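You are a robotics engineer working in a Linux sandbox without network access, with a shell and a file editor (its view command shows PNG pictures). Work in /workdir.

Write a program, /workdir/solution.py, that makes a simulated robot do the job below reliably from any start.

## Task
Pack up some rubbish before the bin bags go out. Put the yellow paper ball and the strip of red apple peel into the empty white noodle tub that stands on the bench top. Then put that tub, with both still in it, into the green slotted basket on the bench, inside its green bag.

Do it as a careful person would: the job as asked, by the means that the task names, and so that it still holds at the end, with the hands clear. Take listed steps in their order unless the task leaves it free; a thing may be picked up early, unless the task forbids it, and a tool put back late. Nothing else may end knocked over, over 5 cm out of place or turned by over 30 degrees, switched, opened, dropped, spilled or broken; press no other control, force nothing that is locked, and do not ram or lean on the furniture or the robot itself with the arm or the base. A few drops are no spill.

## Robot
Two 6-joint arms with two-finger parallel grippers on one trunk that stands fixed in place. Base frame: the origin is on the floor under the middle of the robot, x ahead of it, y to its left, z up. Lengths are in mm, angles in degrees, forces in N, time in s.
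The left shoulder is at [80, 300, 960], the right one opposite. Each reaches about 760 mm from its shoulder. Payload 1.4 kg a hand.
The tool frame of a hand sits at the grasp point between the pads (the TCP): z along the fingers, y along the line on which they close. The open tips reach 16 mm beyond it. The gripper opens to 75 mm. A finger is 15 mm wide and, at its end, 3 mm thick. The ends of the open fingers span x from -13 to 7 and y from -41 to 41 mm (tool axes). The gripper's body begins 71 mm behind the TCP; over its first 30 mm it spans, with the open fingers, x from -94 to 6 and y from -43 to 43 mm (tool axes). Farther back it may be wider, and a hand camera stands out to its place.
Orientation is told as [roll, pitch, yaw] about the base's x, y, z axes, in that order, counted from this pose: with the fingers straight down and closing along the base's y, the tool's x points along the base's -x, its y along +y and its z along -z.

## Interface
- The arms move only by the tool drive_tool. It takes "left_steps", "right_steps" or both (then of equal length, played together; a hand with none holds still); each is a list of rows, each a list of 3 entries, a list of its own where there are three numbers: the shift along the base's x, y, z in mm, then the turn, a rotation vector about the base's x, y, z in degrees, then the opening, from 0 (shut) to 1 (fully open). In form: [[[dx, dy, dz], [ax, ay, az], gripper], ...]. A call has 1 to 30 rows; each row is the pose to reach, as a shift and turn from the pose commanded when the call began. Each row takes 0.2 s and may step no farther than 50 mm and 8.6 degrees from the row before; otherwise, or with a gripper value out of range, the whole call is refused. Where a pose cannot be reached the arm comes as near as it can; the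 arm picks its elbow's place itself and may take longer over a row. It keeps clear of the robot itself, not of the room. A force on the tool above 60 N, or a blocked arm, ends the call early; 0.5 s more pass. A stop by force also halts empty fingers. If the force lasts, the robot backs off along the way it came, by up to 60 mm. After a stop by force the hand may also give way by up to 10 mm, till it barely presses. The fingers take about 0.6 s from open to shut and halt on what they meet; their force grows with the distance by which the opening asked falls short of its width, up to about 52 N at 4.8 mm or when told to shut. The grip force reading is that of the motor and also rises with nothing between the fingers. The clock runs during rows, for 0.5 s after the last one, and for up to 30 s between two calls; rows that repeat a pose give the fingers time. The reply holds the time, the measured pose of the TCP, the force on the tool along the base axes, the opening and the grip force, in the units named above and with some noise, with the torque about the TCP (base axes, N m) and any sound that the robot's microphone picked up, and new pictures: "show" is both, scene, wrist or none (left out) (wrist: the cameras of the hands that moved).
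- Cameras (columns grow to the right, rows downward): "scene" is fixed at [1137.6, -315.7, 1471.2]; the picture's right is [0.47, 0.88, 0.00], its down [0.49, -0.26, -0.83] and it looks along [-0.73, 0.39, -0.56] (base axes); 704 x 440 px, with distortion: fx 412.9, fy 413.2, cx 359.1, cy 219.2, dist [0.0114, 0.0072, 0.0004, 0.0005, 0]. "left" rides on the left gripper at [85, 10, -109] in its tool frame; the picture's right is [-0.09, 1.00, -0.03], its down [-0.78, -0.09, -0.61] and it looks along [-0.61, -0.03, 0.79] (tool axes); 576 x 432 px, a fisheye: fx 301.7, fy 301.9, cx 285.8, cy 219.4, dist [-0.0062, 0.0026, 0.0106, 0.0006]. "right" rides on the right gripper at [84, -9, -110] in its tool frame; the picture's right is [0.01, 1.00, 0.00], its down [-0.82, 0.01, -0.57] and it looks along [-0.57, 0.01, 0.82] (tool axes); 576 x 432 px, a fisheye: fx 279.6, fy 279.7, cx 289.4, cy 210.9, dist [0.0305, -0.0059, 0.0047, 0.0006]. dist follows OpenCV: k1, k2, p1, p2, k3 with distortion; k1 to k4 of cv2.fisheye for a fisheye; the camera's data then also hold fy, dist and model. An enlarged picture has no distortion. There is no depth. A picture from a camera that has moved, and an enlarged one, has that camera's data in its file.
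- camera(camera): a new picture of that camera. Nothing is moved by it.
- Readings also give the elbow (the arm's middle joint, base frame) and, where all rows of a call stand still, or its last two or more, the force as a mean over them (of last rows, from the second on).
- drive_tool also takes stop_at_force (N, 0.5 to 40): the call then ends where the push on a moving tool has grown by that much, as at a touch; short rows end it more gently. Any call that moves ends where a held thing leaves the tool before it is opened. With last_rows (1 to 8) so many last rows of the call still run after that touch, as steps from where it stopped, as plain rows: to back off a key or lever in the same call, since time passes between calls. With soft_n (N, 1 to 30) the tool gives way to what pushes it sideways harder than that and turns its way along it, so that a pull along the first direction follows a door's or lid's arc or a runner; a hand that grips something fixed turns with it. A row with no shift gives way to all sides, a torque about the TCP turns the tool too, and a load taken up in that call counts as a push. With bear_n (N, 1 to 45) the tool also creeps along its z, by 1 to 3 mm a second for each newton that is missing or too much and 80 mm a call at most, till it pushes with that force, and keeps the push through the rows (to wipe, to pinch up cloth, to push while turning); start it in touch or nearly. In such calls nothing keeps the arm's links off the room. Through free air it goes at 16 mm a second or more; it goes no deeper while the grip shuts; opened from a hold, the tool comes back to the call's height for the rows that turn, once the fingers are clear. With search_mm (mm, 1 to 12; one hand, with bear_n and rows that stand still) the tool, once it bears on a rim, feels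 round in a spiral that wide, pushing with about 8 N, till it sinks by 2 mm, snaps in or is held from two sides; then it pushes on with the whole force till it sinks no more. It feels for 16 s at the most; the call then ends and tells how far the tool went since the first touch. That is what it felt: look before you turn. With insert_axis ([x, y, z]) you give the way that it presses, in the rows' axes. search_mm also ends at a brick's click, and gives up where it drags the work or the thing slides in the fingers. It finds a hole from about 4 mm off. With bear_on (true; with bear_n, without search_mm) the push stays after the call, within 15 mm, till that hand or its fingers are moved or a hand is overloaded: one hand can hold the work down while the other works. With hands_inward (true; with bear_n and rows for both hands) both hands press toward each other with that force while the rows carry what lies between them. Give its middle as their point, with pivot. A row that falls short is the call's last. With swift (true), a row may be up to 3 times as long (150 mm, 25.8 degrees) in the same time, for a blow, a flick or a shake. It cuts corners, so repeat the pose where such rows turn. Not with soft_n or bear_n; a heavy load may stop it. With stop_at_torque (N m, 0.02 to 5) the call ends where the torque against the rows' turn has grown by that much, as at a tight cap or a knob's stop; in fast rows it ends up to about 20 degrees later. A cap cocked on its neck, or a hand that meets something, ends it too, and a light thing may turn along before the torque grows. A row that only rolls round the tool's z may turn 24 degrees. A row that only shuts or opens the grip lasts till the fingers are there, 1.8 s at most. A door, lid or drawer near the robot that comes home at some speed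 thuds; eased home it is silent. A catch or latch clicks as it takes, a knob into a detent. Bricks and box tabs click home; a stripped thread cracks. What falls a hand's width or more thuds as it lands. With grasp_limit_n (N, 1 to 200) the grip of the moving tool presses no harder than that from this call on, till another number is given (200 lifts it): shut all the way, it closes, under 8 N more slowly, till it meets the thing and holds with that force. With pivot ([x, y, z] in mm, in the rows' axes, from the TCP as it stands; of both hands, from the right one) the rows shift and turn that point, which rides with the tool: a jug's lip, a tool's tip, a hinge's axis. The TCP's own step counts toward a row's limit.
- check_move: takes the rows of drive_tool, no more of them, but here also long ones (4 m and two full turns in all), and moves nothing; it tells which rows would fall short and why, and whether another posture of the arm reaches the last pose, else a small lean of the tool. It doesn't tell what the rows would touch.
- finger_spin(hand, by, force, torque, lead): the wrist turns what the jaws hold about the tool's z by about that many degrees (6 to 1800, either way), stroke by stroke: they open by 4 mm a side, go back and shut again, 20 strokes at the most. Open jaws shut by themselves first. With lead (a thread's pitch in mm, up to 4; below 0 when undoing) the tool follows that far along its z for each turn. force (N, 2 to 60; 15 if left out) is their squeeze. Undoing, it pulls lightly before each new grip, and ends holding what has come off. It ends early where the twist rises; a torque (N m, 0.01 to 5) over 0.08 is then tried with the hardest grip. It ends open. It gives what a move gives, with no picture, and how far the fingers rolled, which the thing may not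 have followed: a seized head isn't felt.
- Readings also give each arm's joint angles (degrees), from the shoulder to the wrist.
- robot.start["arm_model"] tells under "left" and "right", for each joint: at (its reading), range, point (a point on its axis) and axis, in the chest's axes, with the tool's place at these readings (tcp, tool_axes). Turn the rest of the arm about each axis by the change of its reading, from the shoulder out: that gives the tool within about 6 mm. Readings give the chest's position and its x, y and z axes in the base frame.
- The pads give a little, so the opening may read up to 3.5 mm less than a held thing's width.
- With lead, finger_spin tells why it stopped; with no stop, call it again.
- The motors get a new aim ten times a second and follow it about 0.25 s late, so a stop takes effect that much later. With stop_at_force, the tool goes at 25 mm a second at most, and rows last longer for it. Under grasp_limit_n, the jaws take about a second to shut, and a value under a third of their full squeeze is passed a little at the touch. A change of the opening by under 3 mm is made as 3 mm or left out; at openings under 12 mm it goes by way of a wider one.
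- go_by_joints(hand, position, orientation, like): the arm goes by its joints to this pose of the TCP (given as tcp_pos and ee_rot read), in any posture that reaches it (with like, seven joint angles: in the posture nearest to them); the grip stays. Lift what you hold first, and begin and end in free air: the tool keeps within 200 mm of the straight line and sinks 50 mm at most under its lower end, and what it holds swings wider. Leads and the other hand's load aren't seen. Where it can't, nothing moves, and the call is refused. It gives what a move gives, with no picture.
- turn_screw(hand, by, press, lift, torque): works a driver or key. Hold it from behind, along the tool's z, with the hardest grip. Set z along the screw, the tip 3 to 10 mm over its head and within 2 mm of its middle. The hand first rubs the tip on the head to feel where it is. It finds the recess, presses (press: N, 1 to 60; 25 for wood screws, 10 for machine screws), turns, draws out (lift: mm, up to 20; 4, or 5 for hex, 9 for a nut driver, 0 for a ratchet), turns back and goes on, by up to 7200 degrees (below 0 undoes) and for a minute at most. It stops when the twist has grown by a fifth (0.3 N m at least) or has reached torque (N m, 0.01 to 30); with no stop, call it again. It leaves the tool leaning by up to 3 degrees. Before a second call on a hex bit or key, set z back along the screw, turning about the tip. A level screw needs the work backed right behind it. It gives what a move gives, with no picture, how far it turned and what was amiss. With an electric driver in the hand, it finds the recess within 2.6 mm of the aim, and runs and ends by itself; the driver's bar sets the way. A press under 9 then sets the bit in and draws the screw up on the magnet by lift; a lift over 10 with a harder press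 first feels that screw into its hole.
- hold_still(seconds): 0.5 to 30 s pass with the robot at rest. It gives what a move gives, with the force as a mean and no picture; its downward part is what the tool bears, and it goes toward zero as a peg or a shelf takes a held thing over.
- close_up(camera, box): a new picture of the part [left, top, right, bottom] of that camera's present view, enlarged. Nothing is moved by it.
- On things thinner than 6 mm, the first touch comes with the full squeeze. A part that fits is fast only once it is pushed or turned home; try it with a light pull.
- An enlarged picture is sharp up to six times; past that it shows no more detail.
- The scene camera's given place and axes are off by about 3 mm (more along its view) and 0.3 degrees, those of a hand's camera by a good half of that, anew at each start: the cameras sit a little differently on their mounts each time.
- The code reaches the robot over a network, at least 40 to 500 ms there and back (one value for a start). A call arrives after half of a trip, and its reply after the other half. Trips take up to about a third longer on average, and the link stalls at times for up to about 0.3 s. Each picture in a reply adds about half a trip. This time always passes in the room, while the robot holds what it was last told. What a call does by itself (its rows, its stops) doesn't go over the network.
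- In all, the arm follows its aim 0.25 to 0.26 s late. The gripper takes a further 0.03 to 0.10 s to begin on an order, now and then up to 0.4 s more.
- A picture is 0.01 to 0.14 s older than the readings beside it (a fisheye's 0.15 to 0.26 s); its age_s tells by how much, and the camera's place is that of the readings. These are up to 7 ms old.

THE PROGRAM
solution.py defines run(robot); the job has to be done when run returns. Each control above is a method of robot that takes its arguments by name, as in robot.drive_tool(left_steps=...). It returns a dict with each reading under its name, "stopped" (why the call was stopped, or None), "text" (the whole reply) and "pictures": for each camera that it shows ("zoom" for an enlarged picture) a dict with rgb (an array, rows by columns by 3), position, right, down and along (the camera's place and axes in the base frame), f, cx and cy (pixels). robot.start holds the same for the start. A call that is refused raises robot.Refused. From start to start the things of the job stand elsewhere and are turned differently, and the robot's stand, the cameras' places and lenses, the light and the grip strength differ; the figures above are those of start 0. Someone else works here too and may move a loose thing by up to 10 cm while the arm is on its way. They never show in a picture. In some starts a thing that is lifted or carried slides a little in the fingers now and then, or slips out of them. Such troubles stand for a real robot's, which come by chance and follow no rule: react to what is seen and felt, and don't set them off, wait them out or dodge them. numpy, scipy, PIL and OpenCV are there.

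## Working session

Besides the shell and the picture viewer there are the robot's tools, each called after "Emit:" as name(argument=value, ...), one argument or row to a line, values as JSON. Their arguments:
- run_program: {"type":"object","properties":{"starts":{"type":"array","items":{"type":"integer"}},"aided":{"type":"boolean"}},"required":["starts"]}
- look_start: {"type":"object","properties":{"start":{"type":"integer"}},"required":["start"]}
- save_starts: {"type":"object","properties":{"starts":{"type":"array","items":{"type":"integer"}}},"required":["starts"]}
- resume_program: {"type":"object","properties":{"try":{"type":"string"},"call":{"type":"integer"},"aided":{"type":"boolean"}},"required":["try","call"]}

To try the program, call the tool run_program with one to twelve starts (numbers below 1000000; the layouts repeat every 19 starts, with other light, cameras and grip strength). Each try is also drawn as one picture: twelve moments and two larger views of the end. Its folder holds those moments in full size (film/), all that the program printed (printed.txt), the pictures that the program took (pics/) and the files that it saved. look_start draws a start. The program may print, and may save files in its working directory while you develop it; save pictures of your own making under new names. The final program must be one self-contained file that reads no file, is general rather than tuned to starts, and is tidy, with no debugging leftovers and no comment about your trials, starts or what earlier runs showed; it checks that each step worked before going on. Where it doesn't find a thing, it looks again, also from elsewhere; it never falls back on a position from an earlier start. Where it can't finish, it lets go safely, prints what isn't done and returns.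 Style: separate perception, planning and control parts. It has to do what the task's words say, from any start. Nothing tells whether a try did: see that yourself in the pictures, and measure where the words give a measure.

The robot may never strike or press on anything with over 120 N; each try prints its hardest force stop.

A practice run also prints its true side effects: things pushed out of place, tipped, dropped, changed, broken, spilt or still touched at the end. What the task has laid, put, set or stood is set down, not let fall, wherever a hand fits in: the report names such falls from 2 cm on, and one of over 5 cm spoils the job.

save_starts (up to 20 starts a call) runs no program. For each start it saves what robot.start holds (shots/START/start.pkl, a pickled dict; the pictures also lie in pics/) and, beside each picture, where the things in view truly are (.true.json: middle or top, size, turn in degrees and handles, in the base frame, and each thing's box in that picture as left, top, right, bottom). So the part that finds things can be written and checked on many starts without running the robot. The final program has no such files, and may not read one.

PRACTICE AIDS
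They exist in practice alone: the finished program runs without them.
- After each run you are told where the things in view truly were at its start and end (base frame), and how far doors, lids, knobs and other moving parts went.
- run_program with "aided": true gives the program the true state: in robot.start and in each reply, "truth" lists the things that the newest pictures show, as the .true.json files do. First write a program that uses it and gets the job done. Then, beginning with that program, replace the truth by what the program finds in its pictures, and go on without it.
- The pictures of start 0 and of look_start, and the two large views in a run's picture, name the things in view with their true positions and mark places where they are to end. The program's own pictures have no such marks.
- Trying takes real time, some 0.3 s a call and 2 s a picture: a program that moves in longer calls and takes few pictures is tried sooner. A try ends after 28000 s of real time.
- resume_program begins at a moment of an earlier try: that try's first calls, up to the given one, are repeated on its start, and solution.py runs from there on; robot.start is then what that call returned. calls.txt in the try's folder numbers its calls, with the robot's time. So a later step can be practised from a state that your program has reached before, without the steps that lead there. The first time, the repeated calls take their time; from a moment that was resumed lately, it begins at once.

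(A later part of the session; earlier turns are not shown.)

```bash
cd /workdir; cat src/a_head.py src/b_see.py
```

```text
"""Put the yellow paper ball and the apple peel into the noodle tub, then the tub into the green basket.

Lengths are in mm and angles in degrees, in the robot's base frame unless a name says otherwise.
"""
from dataclasses import dataclass, replace

import cv2
import numpy as np
from scipy import ndimage
from scipy.spatial.transform import Rotation


@dataclass(frozen=True)
class Vessel:
    """An open, truncated cone."""
    foot: float
    rim: float
    height: float

    def radius_at(self, z):
        return self.foot + (self.rim - self.foot) * np.clip(z / self.height, 0, 1)


TUB = Vessel(foot=51.5, rim=61.2, height=85.0)
BASKET = Vessel(foot=72.0, rim=103.5, height=210.0)
BASKET_INSIDE = Vessel(foot=68.0, rim=94.0, height=210.0)
BASKET_WITH_BAG = Vessel(foot=85.0, rim=128.0, height=232.0)
BALL_RADIUS = 28.0
BALL_MIDDLE = 24.0
PEEL_MIDDLE = 7.0
UP = np.array([0.0, 0.0, 1.0])


def unit(v):
    return v / np.linalg.norm(v, axis=-1, keepdims=True)


def turn(axes, *angles):
    """Rotation matrices from fixed-axis Euler angles, which may be arrays."""
    total = np.eye(3)
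    for axis, angle in zip(axes, angles):
        cross = np.cross(np.eye(3), np.eye(3)["xyz".index(axis)])
        angle = np.radians(angle)[..., None, None]
        total = (np.eye(3) + np.sin(angle) * cross + (1 - np.cos(angle)) * (cross @ cross)) @ total
    return total


def turn_by(vector):
    return Rotation.from_rotvec(np.array(vector, float), degrees=True).as_matrix()


def turn_between(start, end):
    """Rotation vector, in base axes, that takes one orientation to the other."""
    return Rotation.from_matrix(end @ np.swapaxes(start, -1, -2)).as_rotvec(degrees=True)


def levelling(axis):
    """The least rotation that sets an axis upright."""
    normal = np.cross(axis, UP)
    size = np.linalg.norm(normal)
    return turn_by(normal * np.degrees(np.arctan2(size, axis[2])) / max(size, 1e-9))


def ring(radius, z, count):
    angle = np.linspace(0, 2 * np.pi, count, endpoint=False)
    return np.c_[radius * np.cos(angle), radius * np.sin(angle), np.full(count, float(z))]


TUB_MIDDLE = TUB.height / 2 * UP
TUB_POINTS = np.vstack([ring(TUB.foot, 0, 16), ring(TUB.rim, TUB.height, 16)])


def strung(corners, step=14.0):
    """Points along a polyline."""
    corners = np.array(corners, float)
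    parts = [np.linspace(a, b, int(np.linalg.norm(b - a) / step) + 1, endpoint=False)
             for a, b in zip(corners, corners[1:])]
    return np.vstack(parts + [corners[-1:]])


def excess(value):
    return np.maximum(value, 0.0)


def best_of(cost, bounds, rounds, crowd=150):
    """Minimise by differential evolution. The cost takes a row for each variable and a column for each candidate."""
    random = np.random.default_rng(0)
    low, high = np.array(bounds, float).T
    x = random.uniform(low, high, (crowd, len(low)))
    x[0] = (low + high) / 2
    value = cost(x.T)
    for done in np.arange(rounds) / rounds:
        leaders = x[random.choice(np.argsort(value)[:max(3, int(crowd * 0.5 * (1 - done) ** 2))], crowd)]
        stride = random.uniform(0.4, 0.9, (crowd, 1))
        trial = x + stride * (leaders - x + x[random.permutation(crowd)] - x[random.permutation(crowd)])
        trial = np.clip(np.where(random.random(x.shape) < 0.9, trial, x), low, high)
        tried = cost(trial.T)
        better = tried < value
        x[better], value[better] = trial[better], tried[better]
    return x[value.argmin()], value.min()


def around(centre, span):
    return list(zip(np.subtract(centre, span), np.add(centre, span)))


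def grid(centre, span, step):
    """Points on a level square about the centre."""
    ticks = np.arange(-span, span + step / 2, step)
    return centre + np.array([(x, y, 0.0) for x in ticks for y in ticks])


@dataclass
class Pose:
    """A frame, or a stack of frames: origin p, and axes as the columns of R."""
    p: np.ndarray
    R: np.ndarray

    def place(self, points):
        """Points of this frame, given as rows, in the outer frame."""
        return self.p[..., None, :] + np.asarray(points, float) @ np.swapaxes(self.R, -1, -2)

    def point(self, point):
        return self.p + self.R @ np.asarray(point, float)

    def local(self, points):
        return (points - self.p) @ self.R

    def times(self, other):
        return Pose(self.point(other.p), self.R @ other.R)

    def inverse(self):
        return Pose(-self.p @ self.R, self.R.T)

    def shifted(self, shift):
        return Pose(self.p + shift, self.R)

    def toward(self, other, part):
        return Pose(self.p + part * (other.p - self.p), turn_by(part * turn_between(self.R, other.R)) @ self.R)


# ---------------------------------------------------------------------------------------------
# Perception
# ---------------------------------------------------------------------------------------------

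class View:
    """One picture with its camera's geometry."""

    def __init__(self, picture):
        self.rgb = np.asarray(picture["rgb"])
        self.pose = Pose(np.array(picture["position"], float),
                         np.column_stack([picture["right"], picture["down"], picture["along"]]).astype(float))
        self.focal = np.array([picture["f"], picture.get("fy", picture["f"])], float)
        self.centre = np.array([picture["cx"], picture["cy"]], float)
        self.fisheye = picture.get("model") == "fisheye"
        self.dist = np.array(picture.get("dist", np.zeros(5)), float)
        self.size = np.array(self.rgb.shape[1::-1])

    def project(self, points):
        d = self.pose.local(np.asarray(points, float))
        if self.fisheye:
            off = np.maximum(np.hypot(d[..., :1], d[..., 1:2]), 1e-9)
            angle = np.arctan2(off, d[..., 2:])
            square = np.minimum(angle, 1.3) ** 2
            flat = d[..., :2] / off * angle * (1 + square * np.polyval(self.dist[3::-1], square))
        else:
            flat = d[..., :2] / np.maximum(d[..., 2:], 1e-3)
            k1, k2, p1, p2, k3 = self.dist
            square = np.minimum((flat ** 2).sum(-1, keepdims=True), 2.0)
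            skew = 2 * np.clip(flat @ [p2, p1], -0.1, 0.1)[..., None]
            flat = flat * (np.polyval([k3, k2, k1, 1], square) + skew) + square * [p2, p1]
        return flat * self.focal + self.centre

    def rays(self, pixels):
        flat = (np.asarray(pixels, float) - self.centre) / self.focal
        if self.fisheye:
            seen = np.maximum(np.linalg.norm(flat, axis=-1, keepdims=True), 1e-9)
            angle = seen
            for _ in range(6):
                angle = seen / (1 + angle ** 2 * np.polyval(self.dist[3::-1], angle ** 2))
            d = np.concatenate([flat / seen * np.sin(angle), np.cos(angle)], -1)
        else:
            plain = cv2.undistortPoints(flat.reshape(-1, 1, 2), np.eye(3), self.dist).reshape(flat.shape)
            d = np.concatenate([plain, np.ones_like(plain[..., :1])], -1)
        return unit(d @ self.pose.R.T)

    def at_height(self, pixels, z):
        """Where the pixels' rays meet a level plane; far away for rays that miss it."""
        rays = self.rays(pixels)
        return self.pose.p + rays * (z - self.pose.p[2]) / np.minimum(rays[..., 2:], -1e-3)

    def shows(self, pixels, margin=2):
        return ((pixels >= margin) & (pixels <= self.size - 1 - margin)).all(-1)

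    def pixels_per_mm(self, point):
        d = self.pose.local(point)
        return self.focal[0] / (np.linalg.norm(d) if self.fisheye else max(d[2], 1.0))

    def sample(self, layer, pixels):
        """The layer's values at the pixels; zero outside the picture."""
        column, row = np.moveaxis(np.rint(np.clip(pixels, 0, self.size - 1)).astype(int), -1, 0)
        return layer[row, column] * self.shows(pixels)

    def log_colour(self, blur):
        return np.log(cv2.GaussianBlur(self.rgb.astype(np.float32), (0, 0), blur) + 4)


class Tint:
    """Hue, colour strength and lightness against the bench's own colour, which takes out the camera's cast.

    Red has a hue of about 15 degrees, orange 55, yellow 85 and the bag's green 115.
    """

    def __init__(self, view, on_bench, span=130):
        colour, self.scale = view.log_colour(0.8), view.pixels_per_mm(on_bench)
        pixels = view.project(grid(on_bench, span, span / 20))
        column, row = np.rint(pixels[view.shows(pixels)]).astype(int).T
        near = colour[row, column] if len(row) > 50 else colour[::8, ::8].reshape(-1, 3)
        plain = np.ptp(near, axis=1) <= max(0.36, np.percentile(np.ptp(near, axis=1), 15))
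        near = near[plain]
        colour -= np.median(near[near[:, 1] >= np.percentile(near[:, 1], 85) - 0.35], axis=0)
        self.chroma = (colour[..., 0] - colour[..., 1]) + 1j * (colour[..., 1] - colour[..., 2])
        self.hue, self.strength, self.lightness = np.angle(self.chroma, deg=True), abs(self.chroma), colour[..., 1]

    def mask(self, hues, strength):
        return (self.hue > hues[0]) & (self.hue < hues[1]) & (self.strength > strength)

    def crests(self, hues, width):
        """Pixels with a good part of the strongest such colour about them: this keeps blur from widening a thing."""
        strength = self.strength * self.mask(hues, 0)
        return strength > 0.35 * cv2.dilate(strength, np.ones((int(width * self.scale) | 1,) * 2))


class Edges:
    """Edge directions as doubled-angle complex numbers, so that only edges along an outline add up."""

    def __init__(self, view, grain):
        self.view = view
        colour = view.log_colour(grain)
        grey = colour.mean(-1)
        layers = (grey, 1.2 * (colour[..., 0] - grey), 1.2 * (colour[..., 2] - grey))
        slopes = [(cv2.Sobel(a, cv2.CV_32F, 1, 0) + 1j * cv2.Sobel(a, cv2.CV_32F, 0, 1)) * grain / 8 for a in layers]
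        self.field = sum(s * s for s in slopes) / (sum(abs(s) ** 2 for s in slopes) + 0.022 ** 2)

    def spread(self, pixels):
        """The field, widened so that an outline that is some pixels off still scores."""
        def blurred(sigma):
            return cv2.GaussianBlur(self.field.real, (0, 0), sigma) + 1j * cv2.GaussianBlur(self.field.imag, (0, 0), sigma)

        return blurred(pixels) - 0.6 * blurred(3 * pixels + 2)

    def score(self, layer, points, tangents):
        pixels = self.view.project(points)
        along = (self.view.project(points + tangents) - pixels) @ [1, 1j]
        return -(self.view.sample(layer, pixels) * np.conj(along / (abs(along) + 1e-9)) ** 2).real


RIM_POINTS, FOOT_POINTS = 44, 12


def outline(vessel, feet, axes, eye, side_heights):
    """Points and tangents of what a vessel shows to an eye: its rim, its two flanks and the front of its foot.

    From straight above only the rim shows; the other tangents are then zero.
    """
    to_eye = eye - feet
    rise = (to_eye * axes).sum(-1, keepdims=True)
    front = to_eye - rise * axes
    distance = np.linalg.norm(front, axis=-1, keepdims=True) + 1e-6
    front, flare = front / distance, (vessel.rim - vessel.foot) / vessel.height
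    front, across, axes = front[:, None], np.cross(axes, front)[:, None], np.broadcast_to(axes, feet.shape)[:, None]
    flank = np.arccos(np.clip((vessel.foot + flare * rise) / distance, -1, 1))
    heights = np.r_[np.full(RIM_POINTS, vessel.height), np.zeros(FOOT_POINTS), side_heights, side_heights]
    angles = np.hstack([np.linspace(-np.pi, np.pi, RIM_POINTS, endpoint=False) + 0 * flank,
                        np.linspace(-0.9, 0.9, FOOT_POINTS) * flank,
                        np.repeat([-1, 1], len(side_heights)) * flank])[..., None]
    outward = np.cos(angles) * front + np.sin(angles) * across
    points = feet[:, None] + outward * vessel.radius_at(heights)[:, None] + axes * heights[:, None]
    tangents = np.cos(angles) * across - np.sin(angles) * front
    flanks = slice(RIM_POINTS + FOOT_POINTS, None)
    tangents[:, flanks] = axes + flare * outward[:, flanks]
    tangents[flank[:, 0] < 0.4, RIM_POINTS:] = 0
    return points, tangents


@dataclass
class SeenTub:
    foot: np.ndarray
    axis: np.ndarray
    share: float

    @property
    def sure(self):
        return self.share > 0.5

    def foot_on(self, bench, view):
        """The foot's place if the tub stands on a bench of known height."""
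        return view.at_height(view.project(self.foot + 60 * self.axis), bench + 60) - 60 * UP


class TubFinder:
    """Fits the tub's outline to a picture's edges. A fit counts if enough of that outline is seen."""

    def __init__(self, view, near):
        self.view, scale = view, view.pixels_per_mm(near + TUB.height * UP)
        self.edges = Edges(view, max(0.8, 0.7 * scale))
        self.rough, self.middling, self.fine = (self.edges.spread(max(0.5, mm * scale)) for mm in (2.5, 1.2, 0.4))

    def outline(self, feet, axes):
        return outline(TUB, feet, axes, self.view.pose.p, np.linspace(10, 80, 7))

    def scores(self, layer, feet, axes):
        return self.edges.score(layer, *self.outline(feet, axes))

    def polish(self, foot, axis, slack):
        """Refine a rough place. The tub's known size gives its distance; slack bounds its lean."""
        rim = foot + axis * TUB.height
        sight, sideways = rim - self.view.pose.p, unit(np.cross(axis, [1, 0.1, 0]))
        across = unit(np.cross(sight, sideways + axis))
        shifts = np.array([10 * across, 10 * unit(np.cross(sight, across)), 0.04 * sight + 5 * unit(sight)])
        leans = np.radians(slack) * np.array([sideways, np.cross(axis, sideways)])

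        def placed(x):
            axes = unit(axis + x[3:].T @ leans)
            return rim + x[:3].T @ shifts - axes * TUB.height, axes

        x = np.zeros(5)
        for layer, span in ((self.middling, 1), (self.fine, 0.3)):
            x, value = best_of(lambda x: -self.scores(layer, *placed(x)).mean(-1), around(x, span), 25, 60)
        foot, axis = placed(x)
        points, tangents = self.outline(foot[None], axis[None])
        seen = self.edges.score(self.edges.field, points, tangents) > 0.25
        return value, SeenTub(foot, axis, seen.sum() / tangents.any(-1).sum())

    def best_among(self, feet, axes, slack):
        axes = np.broadcast_to(axes, feet.shape)
        rims, fits = feet + axes * TUB.height, []
        rating = np.concatenate([self.scores(self.rough, feet[i:i + 3000], axes[i:i + 3000]).mean(-1)
                                 for i in range(0, len(feet), 3000)])
        for _ in range(3):
            best = rating.argmax()
            fits.append(self.polish(feet[best], axes[best], slack))
            rating[np.linalg.norm(rims - rims[best], axis=1) + np.linalg.norm(feet - feet[best], axis=1) < 30] = -1
        return min(fits, key=lambda fit: fit[0])[1]

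    def standing(self, near, span, slack=0.0):
        heights = (-14, 0, 14) if slack else (0,)
        return self.best_among(np.vstack([grid(near + dz * UP, span, 4) for dz in heights]), UP, slack)

    def held(self, tool, tub_in_tool):
        """The tub in the fingers, where it may have swung or slid."""
        swings = np.meshgrid(np.arange(-8, 9, 4), np.arange(-40, 41, 4), np.arange(-15, 16, 3))
        R = tool.R @ turn("xyz", *swings).reshape(-1, 3, 3)
        slides = (-8, -2, 4, 10, 16)
        feet = np.vstack([tool.point([0, 0, slide]) + R @ tub_in_tool.p for slide in slides])
        return self.best_among(feet, np.tile(R @ tub_in_tool.R[:, 2], (len(slides), 1)), 5)


def find_tub(view, near):
    """Roughly the foot of the tub that stands on the bench about a place; None if there is none."""
    seen = TubFinder(view, near).standing(near, 180, 4)
    return seen.foot_on(near[2], view) if seen.share > 0.65 and abs(seen.foot[2] - near[2]) < 50 else None


BAG_SHAPE = np.vstack([ring(radius, z, 32) for z, radius in ((105, 88), (135, 104), (165, 114), (195, 116), (218, 106))])


def find_bag(view, near, span):
    """Roughly the foot of the basket, from the silhouette of its bright green bag; None if there is none."""
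    scale = view.pixels_per_mm(near + 150 * UP)
    green = closed(Tint(view, near, 220).mask((100, 125), 0.42), 9 * scale)
    green = cv2.GaussianBlur(green.astype(np.float32), (0, 0), 3 * scale)
    feet = grid(near, span, 12)
    filled = view.sample(green, view.project(feet[:, None] + BAG_SHAPE[::3])).mean(-1)
    if filled.max() < 0.5:
        return None
    foot = feet[filled.argmax()]
    for reach in (48, 9):
        hull = cv2.convexHull(view.project(foot + BAG_SHAPE).astype(np.float32), returnPoints=False).ravel()
        border = strung(BAG_SHAPE[np.r_[hull, hull[0]]], 10)
        outward = unit(border - 165 * UP) * 7
        feet = grid(foot, reach, reach / 12)[:, None]
        contrast = (view.sample(green, view.project(feet + border - outward))
                    - view.sample(green, view.project(feet + border + outward)))
        foot = feet[contrast.mean(-1).argmax(), 0]
    return foot


def fit_basket(view, rough):
    """The basket's foot from its own edges: the flanks, the foot, and the rim that shows through the bag."""
    scale = view.pixels_per_mm(rough + 150 * UP)
    edges = Edges(view, max(0.8, 0.7 * scale))
    layer, feet, heights = edges.spread(max(0.6, 1.0 * scale)), grid(rough, 20, 1), np.linspace(12, 80, 8)
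    outer = edges.score(layer, *outline(Vessel(69, BASKET.rim, 206), feet, UP, view.pose.p, heights))
    inner = edges.score(layer, *outline(Vessel(69, BASKET_INSIDE.rim, 208), feet, UP, view.pose.p, heights))
    rating = np.c_[outer, inner[:, :RIM_POINTS]].mean(-1) - 1e-4 * ((feet - rough) ** 2).sum(-1)
    return feet[rating.argmax()]


def disc(pixels):
    return cv2.getStructuringElement(cv2.MORPH_ELLIPSE, (int(pixels) | 1,) * 2)


def closed(mask, pixels):
    return cv2.morphologyEx(mask.astype(np.uint8), cv2.MORPH_CLOSE, disc(pixels))


def opened(mask, pixels):
    return cv2.morphologyEx(mask.astype(np.uint8), cv2.MORPH_OPEN, disc(pixels))


@dataclass
class Patch:
    """A coloured patch of a picture, taken as a thing at a known height."""
    eye: np.ndarray
    middle: np.ndarray
    heading: float
    length: float
    breadth: float
    hue: float
    strength: float
    lightness: float
    alone: float
    unevenness: float
    doubt: float = 0.0

    @property
    def ray(self):
        return unit(self.middle - self.eye)

    def misses(self, point):
        return np.linalg.norm(np.cross(self.ray, point - self.eye))


def patches(view, tint, mask, near, span):
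    """The mask's patches within the span about a place, at that place's height."""
    scale = view.pixels_per_mm(near)
    labels, _ = ndimage.label(ndimage.binary_fill_holes(closed(mask, 4 * scale)))
    ground = ((tint.strength < 0.14) | tint.mask((100, 130), 0)) & (tint.lightness > -0.8)
    for number, box in enumerate(ndimage.find_objects(labels), 1):
        pixels = np.argwhere(labels[box] == number)[:, ::-1] + [box[1].start, box[0].start]
        if len(pixels) < max(8, 25 * scale ** 2):
            continue
        middle = view.at_height(pixels.mean(0), near[2])
        if np.linalg.norm(middle - near) > span:
            continue
        facing = view.rays(pixels) * np.linalg.norm(middle - view.pose.p)
        breadth, length = 4 * np.sqrt(excess(np.linalg.eigvalsh(np.cov(facing.T))[1:]))
        along = np.linalg.eigh(np.cov(view.at_height(pixels, near[2])[:, :2].T))[1][:, 1]
        column, row = pixels[mask[pixels[:, 1], pixels[:, 0]]].T
        chroma = tint.chroma[row, column].mean()
        heading = np.degrees(np.arctan2(along[1], along[0]))
        close_by = view.project(middle + (ring(1, 0, 40) * [length / 2 + 12, breadth / 2 + 12, 0]) @ turn("z", heading).T)
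        yield Patch(view.pose.p, middle, heading, length, breadth,
                    np.angle(chroma, deg=True), abs(chroma), np.median(tint.lightness[row, column]),
                    view.sample(ground, view.project(middle + ring(48, 0, 24))).mean(),
                    view.sample(tint.lightness, close_by).std())


def outside(value, low, high, unit_size):
    return (max(low - value, value - high, 0.0) / unit_size) ** 2


class Ball:
    name, middle_height, apparent_size = "the yellow paper ball", BALL_MIDDLE, 49.5
    opening, held_widths = 75.0, (22, 68)

    @staticmethod
    def masks(tint):
        return [tint.mask((64, 104), 0.2), tint.mask((72, 98), 0.28)]

    @staticmethod
    def doubt(p):
        return (outside(p.hue, 76, 95, 3) + outside(p.strength, 0.3, 0.75, 0.08) + outside(p.length, 48, 62, 6)
                + outside(p.breadth, 42, 56, 7) + outside(p.alone, 0.6, 1, 0.3))

    @staticmethod
    def moved(before, after):
        return np.linalg.norm(after.middle - before.middle) > 35

    @staticmethod
    def load(tool, patch):
        """Spheres, in the tool frame, that stand for it once the fingers have closed on it."""
        return np.r_[tool.local(patch.middle) * [1, 0, 1], BALL_RADIUS][None]


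class Peel:
    name, middle_height, apparent_size = "the apple peel", PEEL_MIDDLE, None
    opening, held_widths = 38.0, (1.5, 34)

    @staticmethod
    def masks(tint):
        warm = tint.crests((-25, 88), 16)
        return [warm & (tint.strength > least) for least in (0.12, 0.24, 0.4)] + [tint.mask((-25, 40), 0.24)]

    @staticmethod
    def doubt(p):
        """Red side up it is dark and strong. Cream side up or on edge it is faint, and counts on plain bench only."""
        red = (outside(p.hue, 0, 44, 5) + outside(p.lightness, -2.0, -0.6, 0.15) + outside(p.strength, 0.4, 2, 0.06)
               + outside(p.breadth, 5, 12.5, 1.2) + outside(p.alone, 0.55, 1, 0.2) + outside(p.unevenness, 0, 0.25, 0.12))
        faint = (outside(p.hue, 10, 82, 4) + outside(p.lightness, -0.9, 0.2, 0.15) + outside(p.strength, 0, 0.36, 0.04)
                 + outside(p.breadth, 3.5, 12, 1) + outside(p.alone, 0.9, 1, 0.12) + outside(p.unevenness, 0, 0.1, 0.06))
        return min(red, 2 + faint) + outside(p.length, 27, 48, 4)

    @staticmethod
    def moved(before, after):
        return Ball.moved(before, after) or abs((after.heading - before.heading + 90) % 180 - 90) > 25

    @staticmethod
    def load(tool, patch):
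        along = unit(np.cross(tool.R[:, 1], UP))
        return np.c_[tool.local(patch.middle + np.outer([-19, 0, 19], along)) * [1, 0, 1], np.full(3, 7.0)]


class TubWall:
    name, held_widths = "the tub", (1.0, 14)


LITTER = (Ball, Peel)


def find_litter(view, kind, near, span, most_doubt=9.0):
    """Patches that may be this piece of litter, the likeliest first.

    The later, stricter masks count only where the earlier ones ran together with something larger.
    """
    tint, found = Tint(view, near - kind.middle_height * UP), []
    for mask in kind.masks(tint):
        found += [patch for patch in patches(view, tint, mask, near, span)
                  if patch.length < 80 and all(other.misses(patch.middle) > 25 for other in found)]
    for patch in found:
        patch.doubt = kind.doubt(patch) + (np.linalg.norm(patch.middle - near) / span) ** 2
    return sorted((patch for patch in found if patch.doubt < most_doubt), key=lambda patch: patch.doubt)


def triangulate(kind, sightings, height, height_error):
    """The place that agrees best with a hand's lines of sight, the litter's apparent size and its expected height."""
    rows, values = [UP / height_error], [height / height_error]
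    for patch in sightings:
        distance = np.linalg.norm(patch.middle - patch.eye)
        across = (np.eye(3) - np.outer(patch.ray, patch.ray)) / (1.5 + 0.04 * excess(distance - 130))
        rows, values = rows + list(across), values + list(across @ patch.eye)
        if kind.apparent_size:
            distance *= kind.apparent_size / np.sqrt(patch.length * patch.breadth)
            rows, values = rows + [patch.ray / 9], values + [(patch.ray @ patch.eye + distance) / 9]
    return np.linalg.lstsq(np.array(rows), np.array(values), rcond=None)[0]


def litter_in_tub(view, foot):
    """What shows within the standing tub's rim, and where. The peel is redder than the ball, or lies clear of it."""
    scale, tint = view.pixels_per_mm(foot), Tint(view, foot)
    rim = np.rint(view.project(foot + ring(TUB.rim - 4, TUB.height, 24))).astype(np.int32)
    coloured = tint.mask((-30, 106), 0.2) & (cv2.fillPoly(np.zeros(tint.hue.shape, np.uint8), [rim], 1) > 0)
    ball = opened(closed(coloured & (tint.hue > 60), 3 * scale), 30 * scale) > 0
    hue, strength = (np.median(tint.hue[ball]), np.median(tint.strength[ball])) if ball.any() else (85, 0.45)
    redder = opened(coloured & (tint.hue < hue - 18), 3)
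    flesh = coloured & (tint.hue < hue) & (tint.strength > 0.6 * strength)
    apart = opened(flesh & (cv2.dilate(ball.astype(np.uint8), disc(12 * scale)) == 0), 4 * scale)
    found = {}
    for kind, mask in ((Ball, ball), (Peel, redder | apart)):
        if mask.sum() > 30 * scale ** 2:
            found[kind] = view.at_height(np.argwhere(mask).mean(0)[::-1], foot[2] + 4 + kind.middle_height)
    print("areas", ball.sum() / scale ** 2, redder.sum() / scale ** 2, apart.sum() / scale ** 2)  # DEBUG
    return found


class BareBench:
    """A map of how far each place lies from anything that isn't bare bench top."""
    STEP, SPAN = 4.0, 400.0

    def __init__(self, view, tub_foot):
        count = int(2 * self.SPAN / self.STEP) + 1
        points = grid(tub_foot, self.SPAN, self.STEP).reshape(count, count, 3)
        self.corner, pixels, tint = points[0, 0], view.project(points), Tint(view, tub_foot)
        layers = [cv2.remap(np.ascontiguousarray(layer, np.float32), pixels.astype(np.float32), None, cv2.INTER_LINEAR)
                  for layer in (tint.chroma.real, tint.chroma.imag, tint.lightness)]
        red, yellow, light = (cv2.GaussianBlur(layer, (0, 0), 1.2) for layer in layers)
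        slope = np.sqrt(sum(np.hypot(*np.gradient(layer)) ** 2 for layer in (2 * red, 2 * yellow, light)))
        bare = (np.hypot(red, yellow) < 0.055) & (abs(light) < 0.6) & (slope < 0.035) & view.shows(pixels)
        labels, _ = ndimage.label(ndimage.binary_opening(ndimage.median_filter(bare, 3), iterations=3))
        beside = labels[np.linalg.norm(points - tub_foot, axis=-1) < 130]
        bare = labels == 1 + np.bincount(beside, minlength=2)[1:].argmax()
        shadow = view.at_height(view.project(tub_foot + TUB_POINTS * [1.45, 1.45, 1.1]), tub_foot[2])
        own = cv2.convexHull(np.rint((shadow - self.corner)[:, 1::-1] / self.STEP).astype(np.int32))
        self.distance = ndimage.distance_transform_edt(cv2.fillPoly(bare.astype(np.uint8), [own], 1)) * self.STEP

    def room(self, points):
        return ndimage.map_coordinates(self.distance, (points - self.corner)[:, :2].T / self.STEP, order=0)


class Overview:
    """Finds things with the fixed camera. Its methods give None where they find nothing."""
    WORK_MIDDLE, WORK_SPAN = np.array([540.0, 20.0, 760.0]), 420

    def __init__(self, robot):
        self.robot, self.view = robot, View(robot.start["pictures"]["scene"])
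        self.bench, self.heights = self.WORK_MIDDLE[2], []

    @property
    def middle(self):
        return np.r_[self.WORK_MIDDLE[:2], self.bench]

    def look(self):
        self.view = View(self.robot.camera(camera="scene")["pictures"]["scene"])

    def close_up(self, point, radius):
        half = np.minimum(radius * self.view.pixels_per_mm(point) / self.view.size[1], 0.5) * self.view.size
        centre = np.clip(self.view.project(point), half, self.view.size - half)
        box = np.rint(np.r_[centre - half, centre + half]).astype(int).tolist()
        return View(self.robot.close_up(camera="scene", box=box)["pictures"]["zoom"])

    def tub(self):
        rough = TubFinder(self.view, self.middle).standing(self.middle, 320).foot_on(self.bench, self.view)
        view = self.close_up(rough + TUB_MIDDLE, 90)
        seen = TubFinder(view, rough).standing(rough, 28)
        if not seen.sure or abs(seen.foot[2] - self.bench) > 40:
            return None
        if not self.heights:
            self.note_bench(seen.foot[2])
        return seen.foot_on(self.bench, view)

    def held_tub(self, expected):
        """The middle of the tub in mid-air, near an expected pose."""
        view = self.close_up(expected.point(TUB_MIDDLE), 100)
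        feet = np.vstack([grid(expected.p + dz * UP, 36, 4) for dz in (-18, 0, 18)])
        seen = TubFinder(view, expected.p).best_among(feet, expected.R[:, 2], 7)
        return seen.foot + TUB_MIDDLE[2] * seen.axis if seen.share > 0.65 else None

    def note_bench(self, height):
        self.heights.append(height)
        self.bench = np.mean(self.heights)

    def basket(self):
        rough = find_bag(self.view, self.middle, self.WORK_SPAN)
        return None if rough is None else self.basket_near(rough)

    def basket_near(self, place):
        view = self.close_up(place + 120 * UP, 190)
        bag = find_bag(view, np.r_[place[:2], self.bench], 120)
        return None if bag is None else (bag + fit_basket(view, bag)) / 2

    def litter(self, kind, allowed):
        """The likeliest allowed patch in close-ups of what looks like the litter or, failing that, of the whole bench."""
        middle, found = self.middle + kind.middle_height * UP, []
        likely = list(filter(allowed, find_litter(self.view, kind, middle, self.WORK_SPAN + 80, 16)))
        tiles = [middle + [x, y, 0] for x in (-110, 110) for y in (-320, -100, 120)]
        for place, radius, span in [(patch.middle, 85, 50) for patch in likely[:3]] + [(tile, 130, 250) for tile in tiles]:
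            found += filter(allowed, find_litter(self.close_up(place, radius), kind, place, span, 7))
            if any(patch.doubt < 3 for patch in found):
                break
        return min(found, key=lambda patch: patch.doubt, default=None)
```

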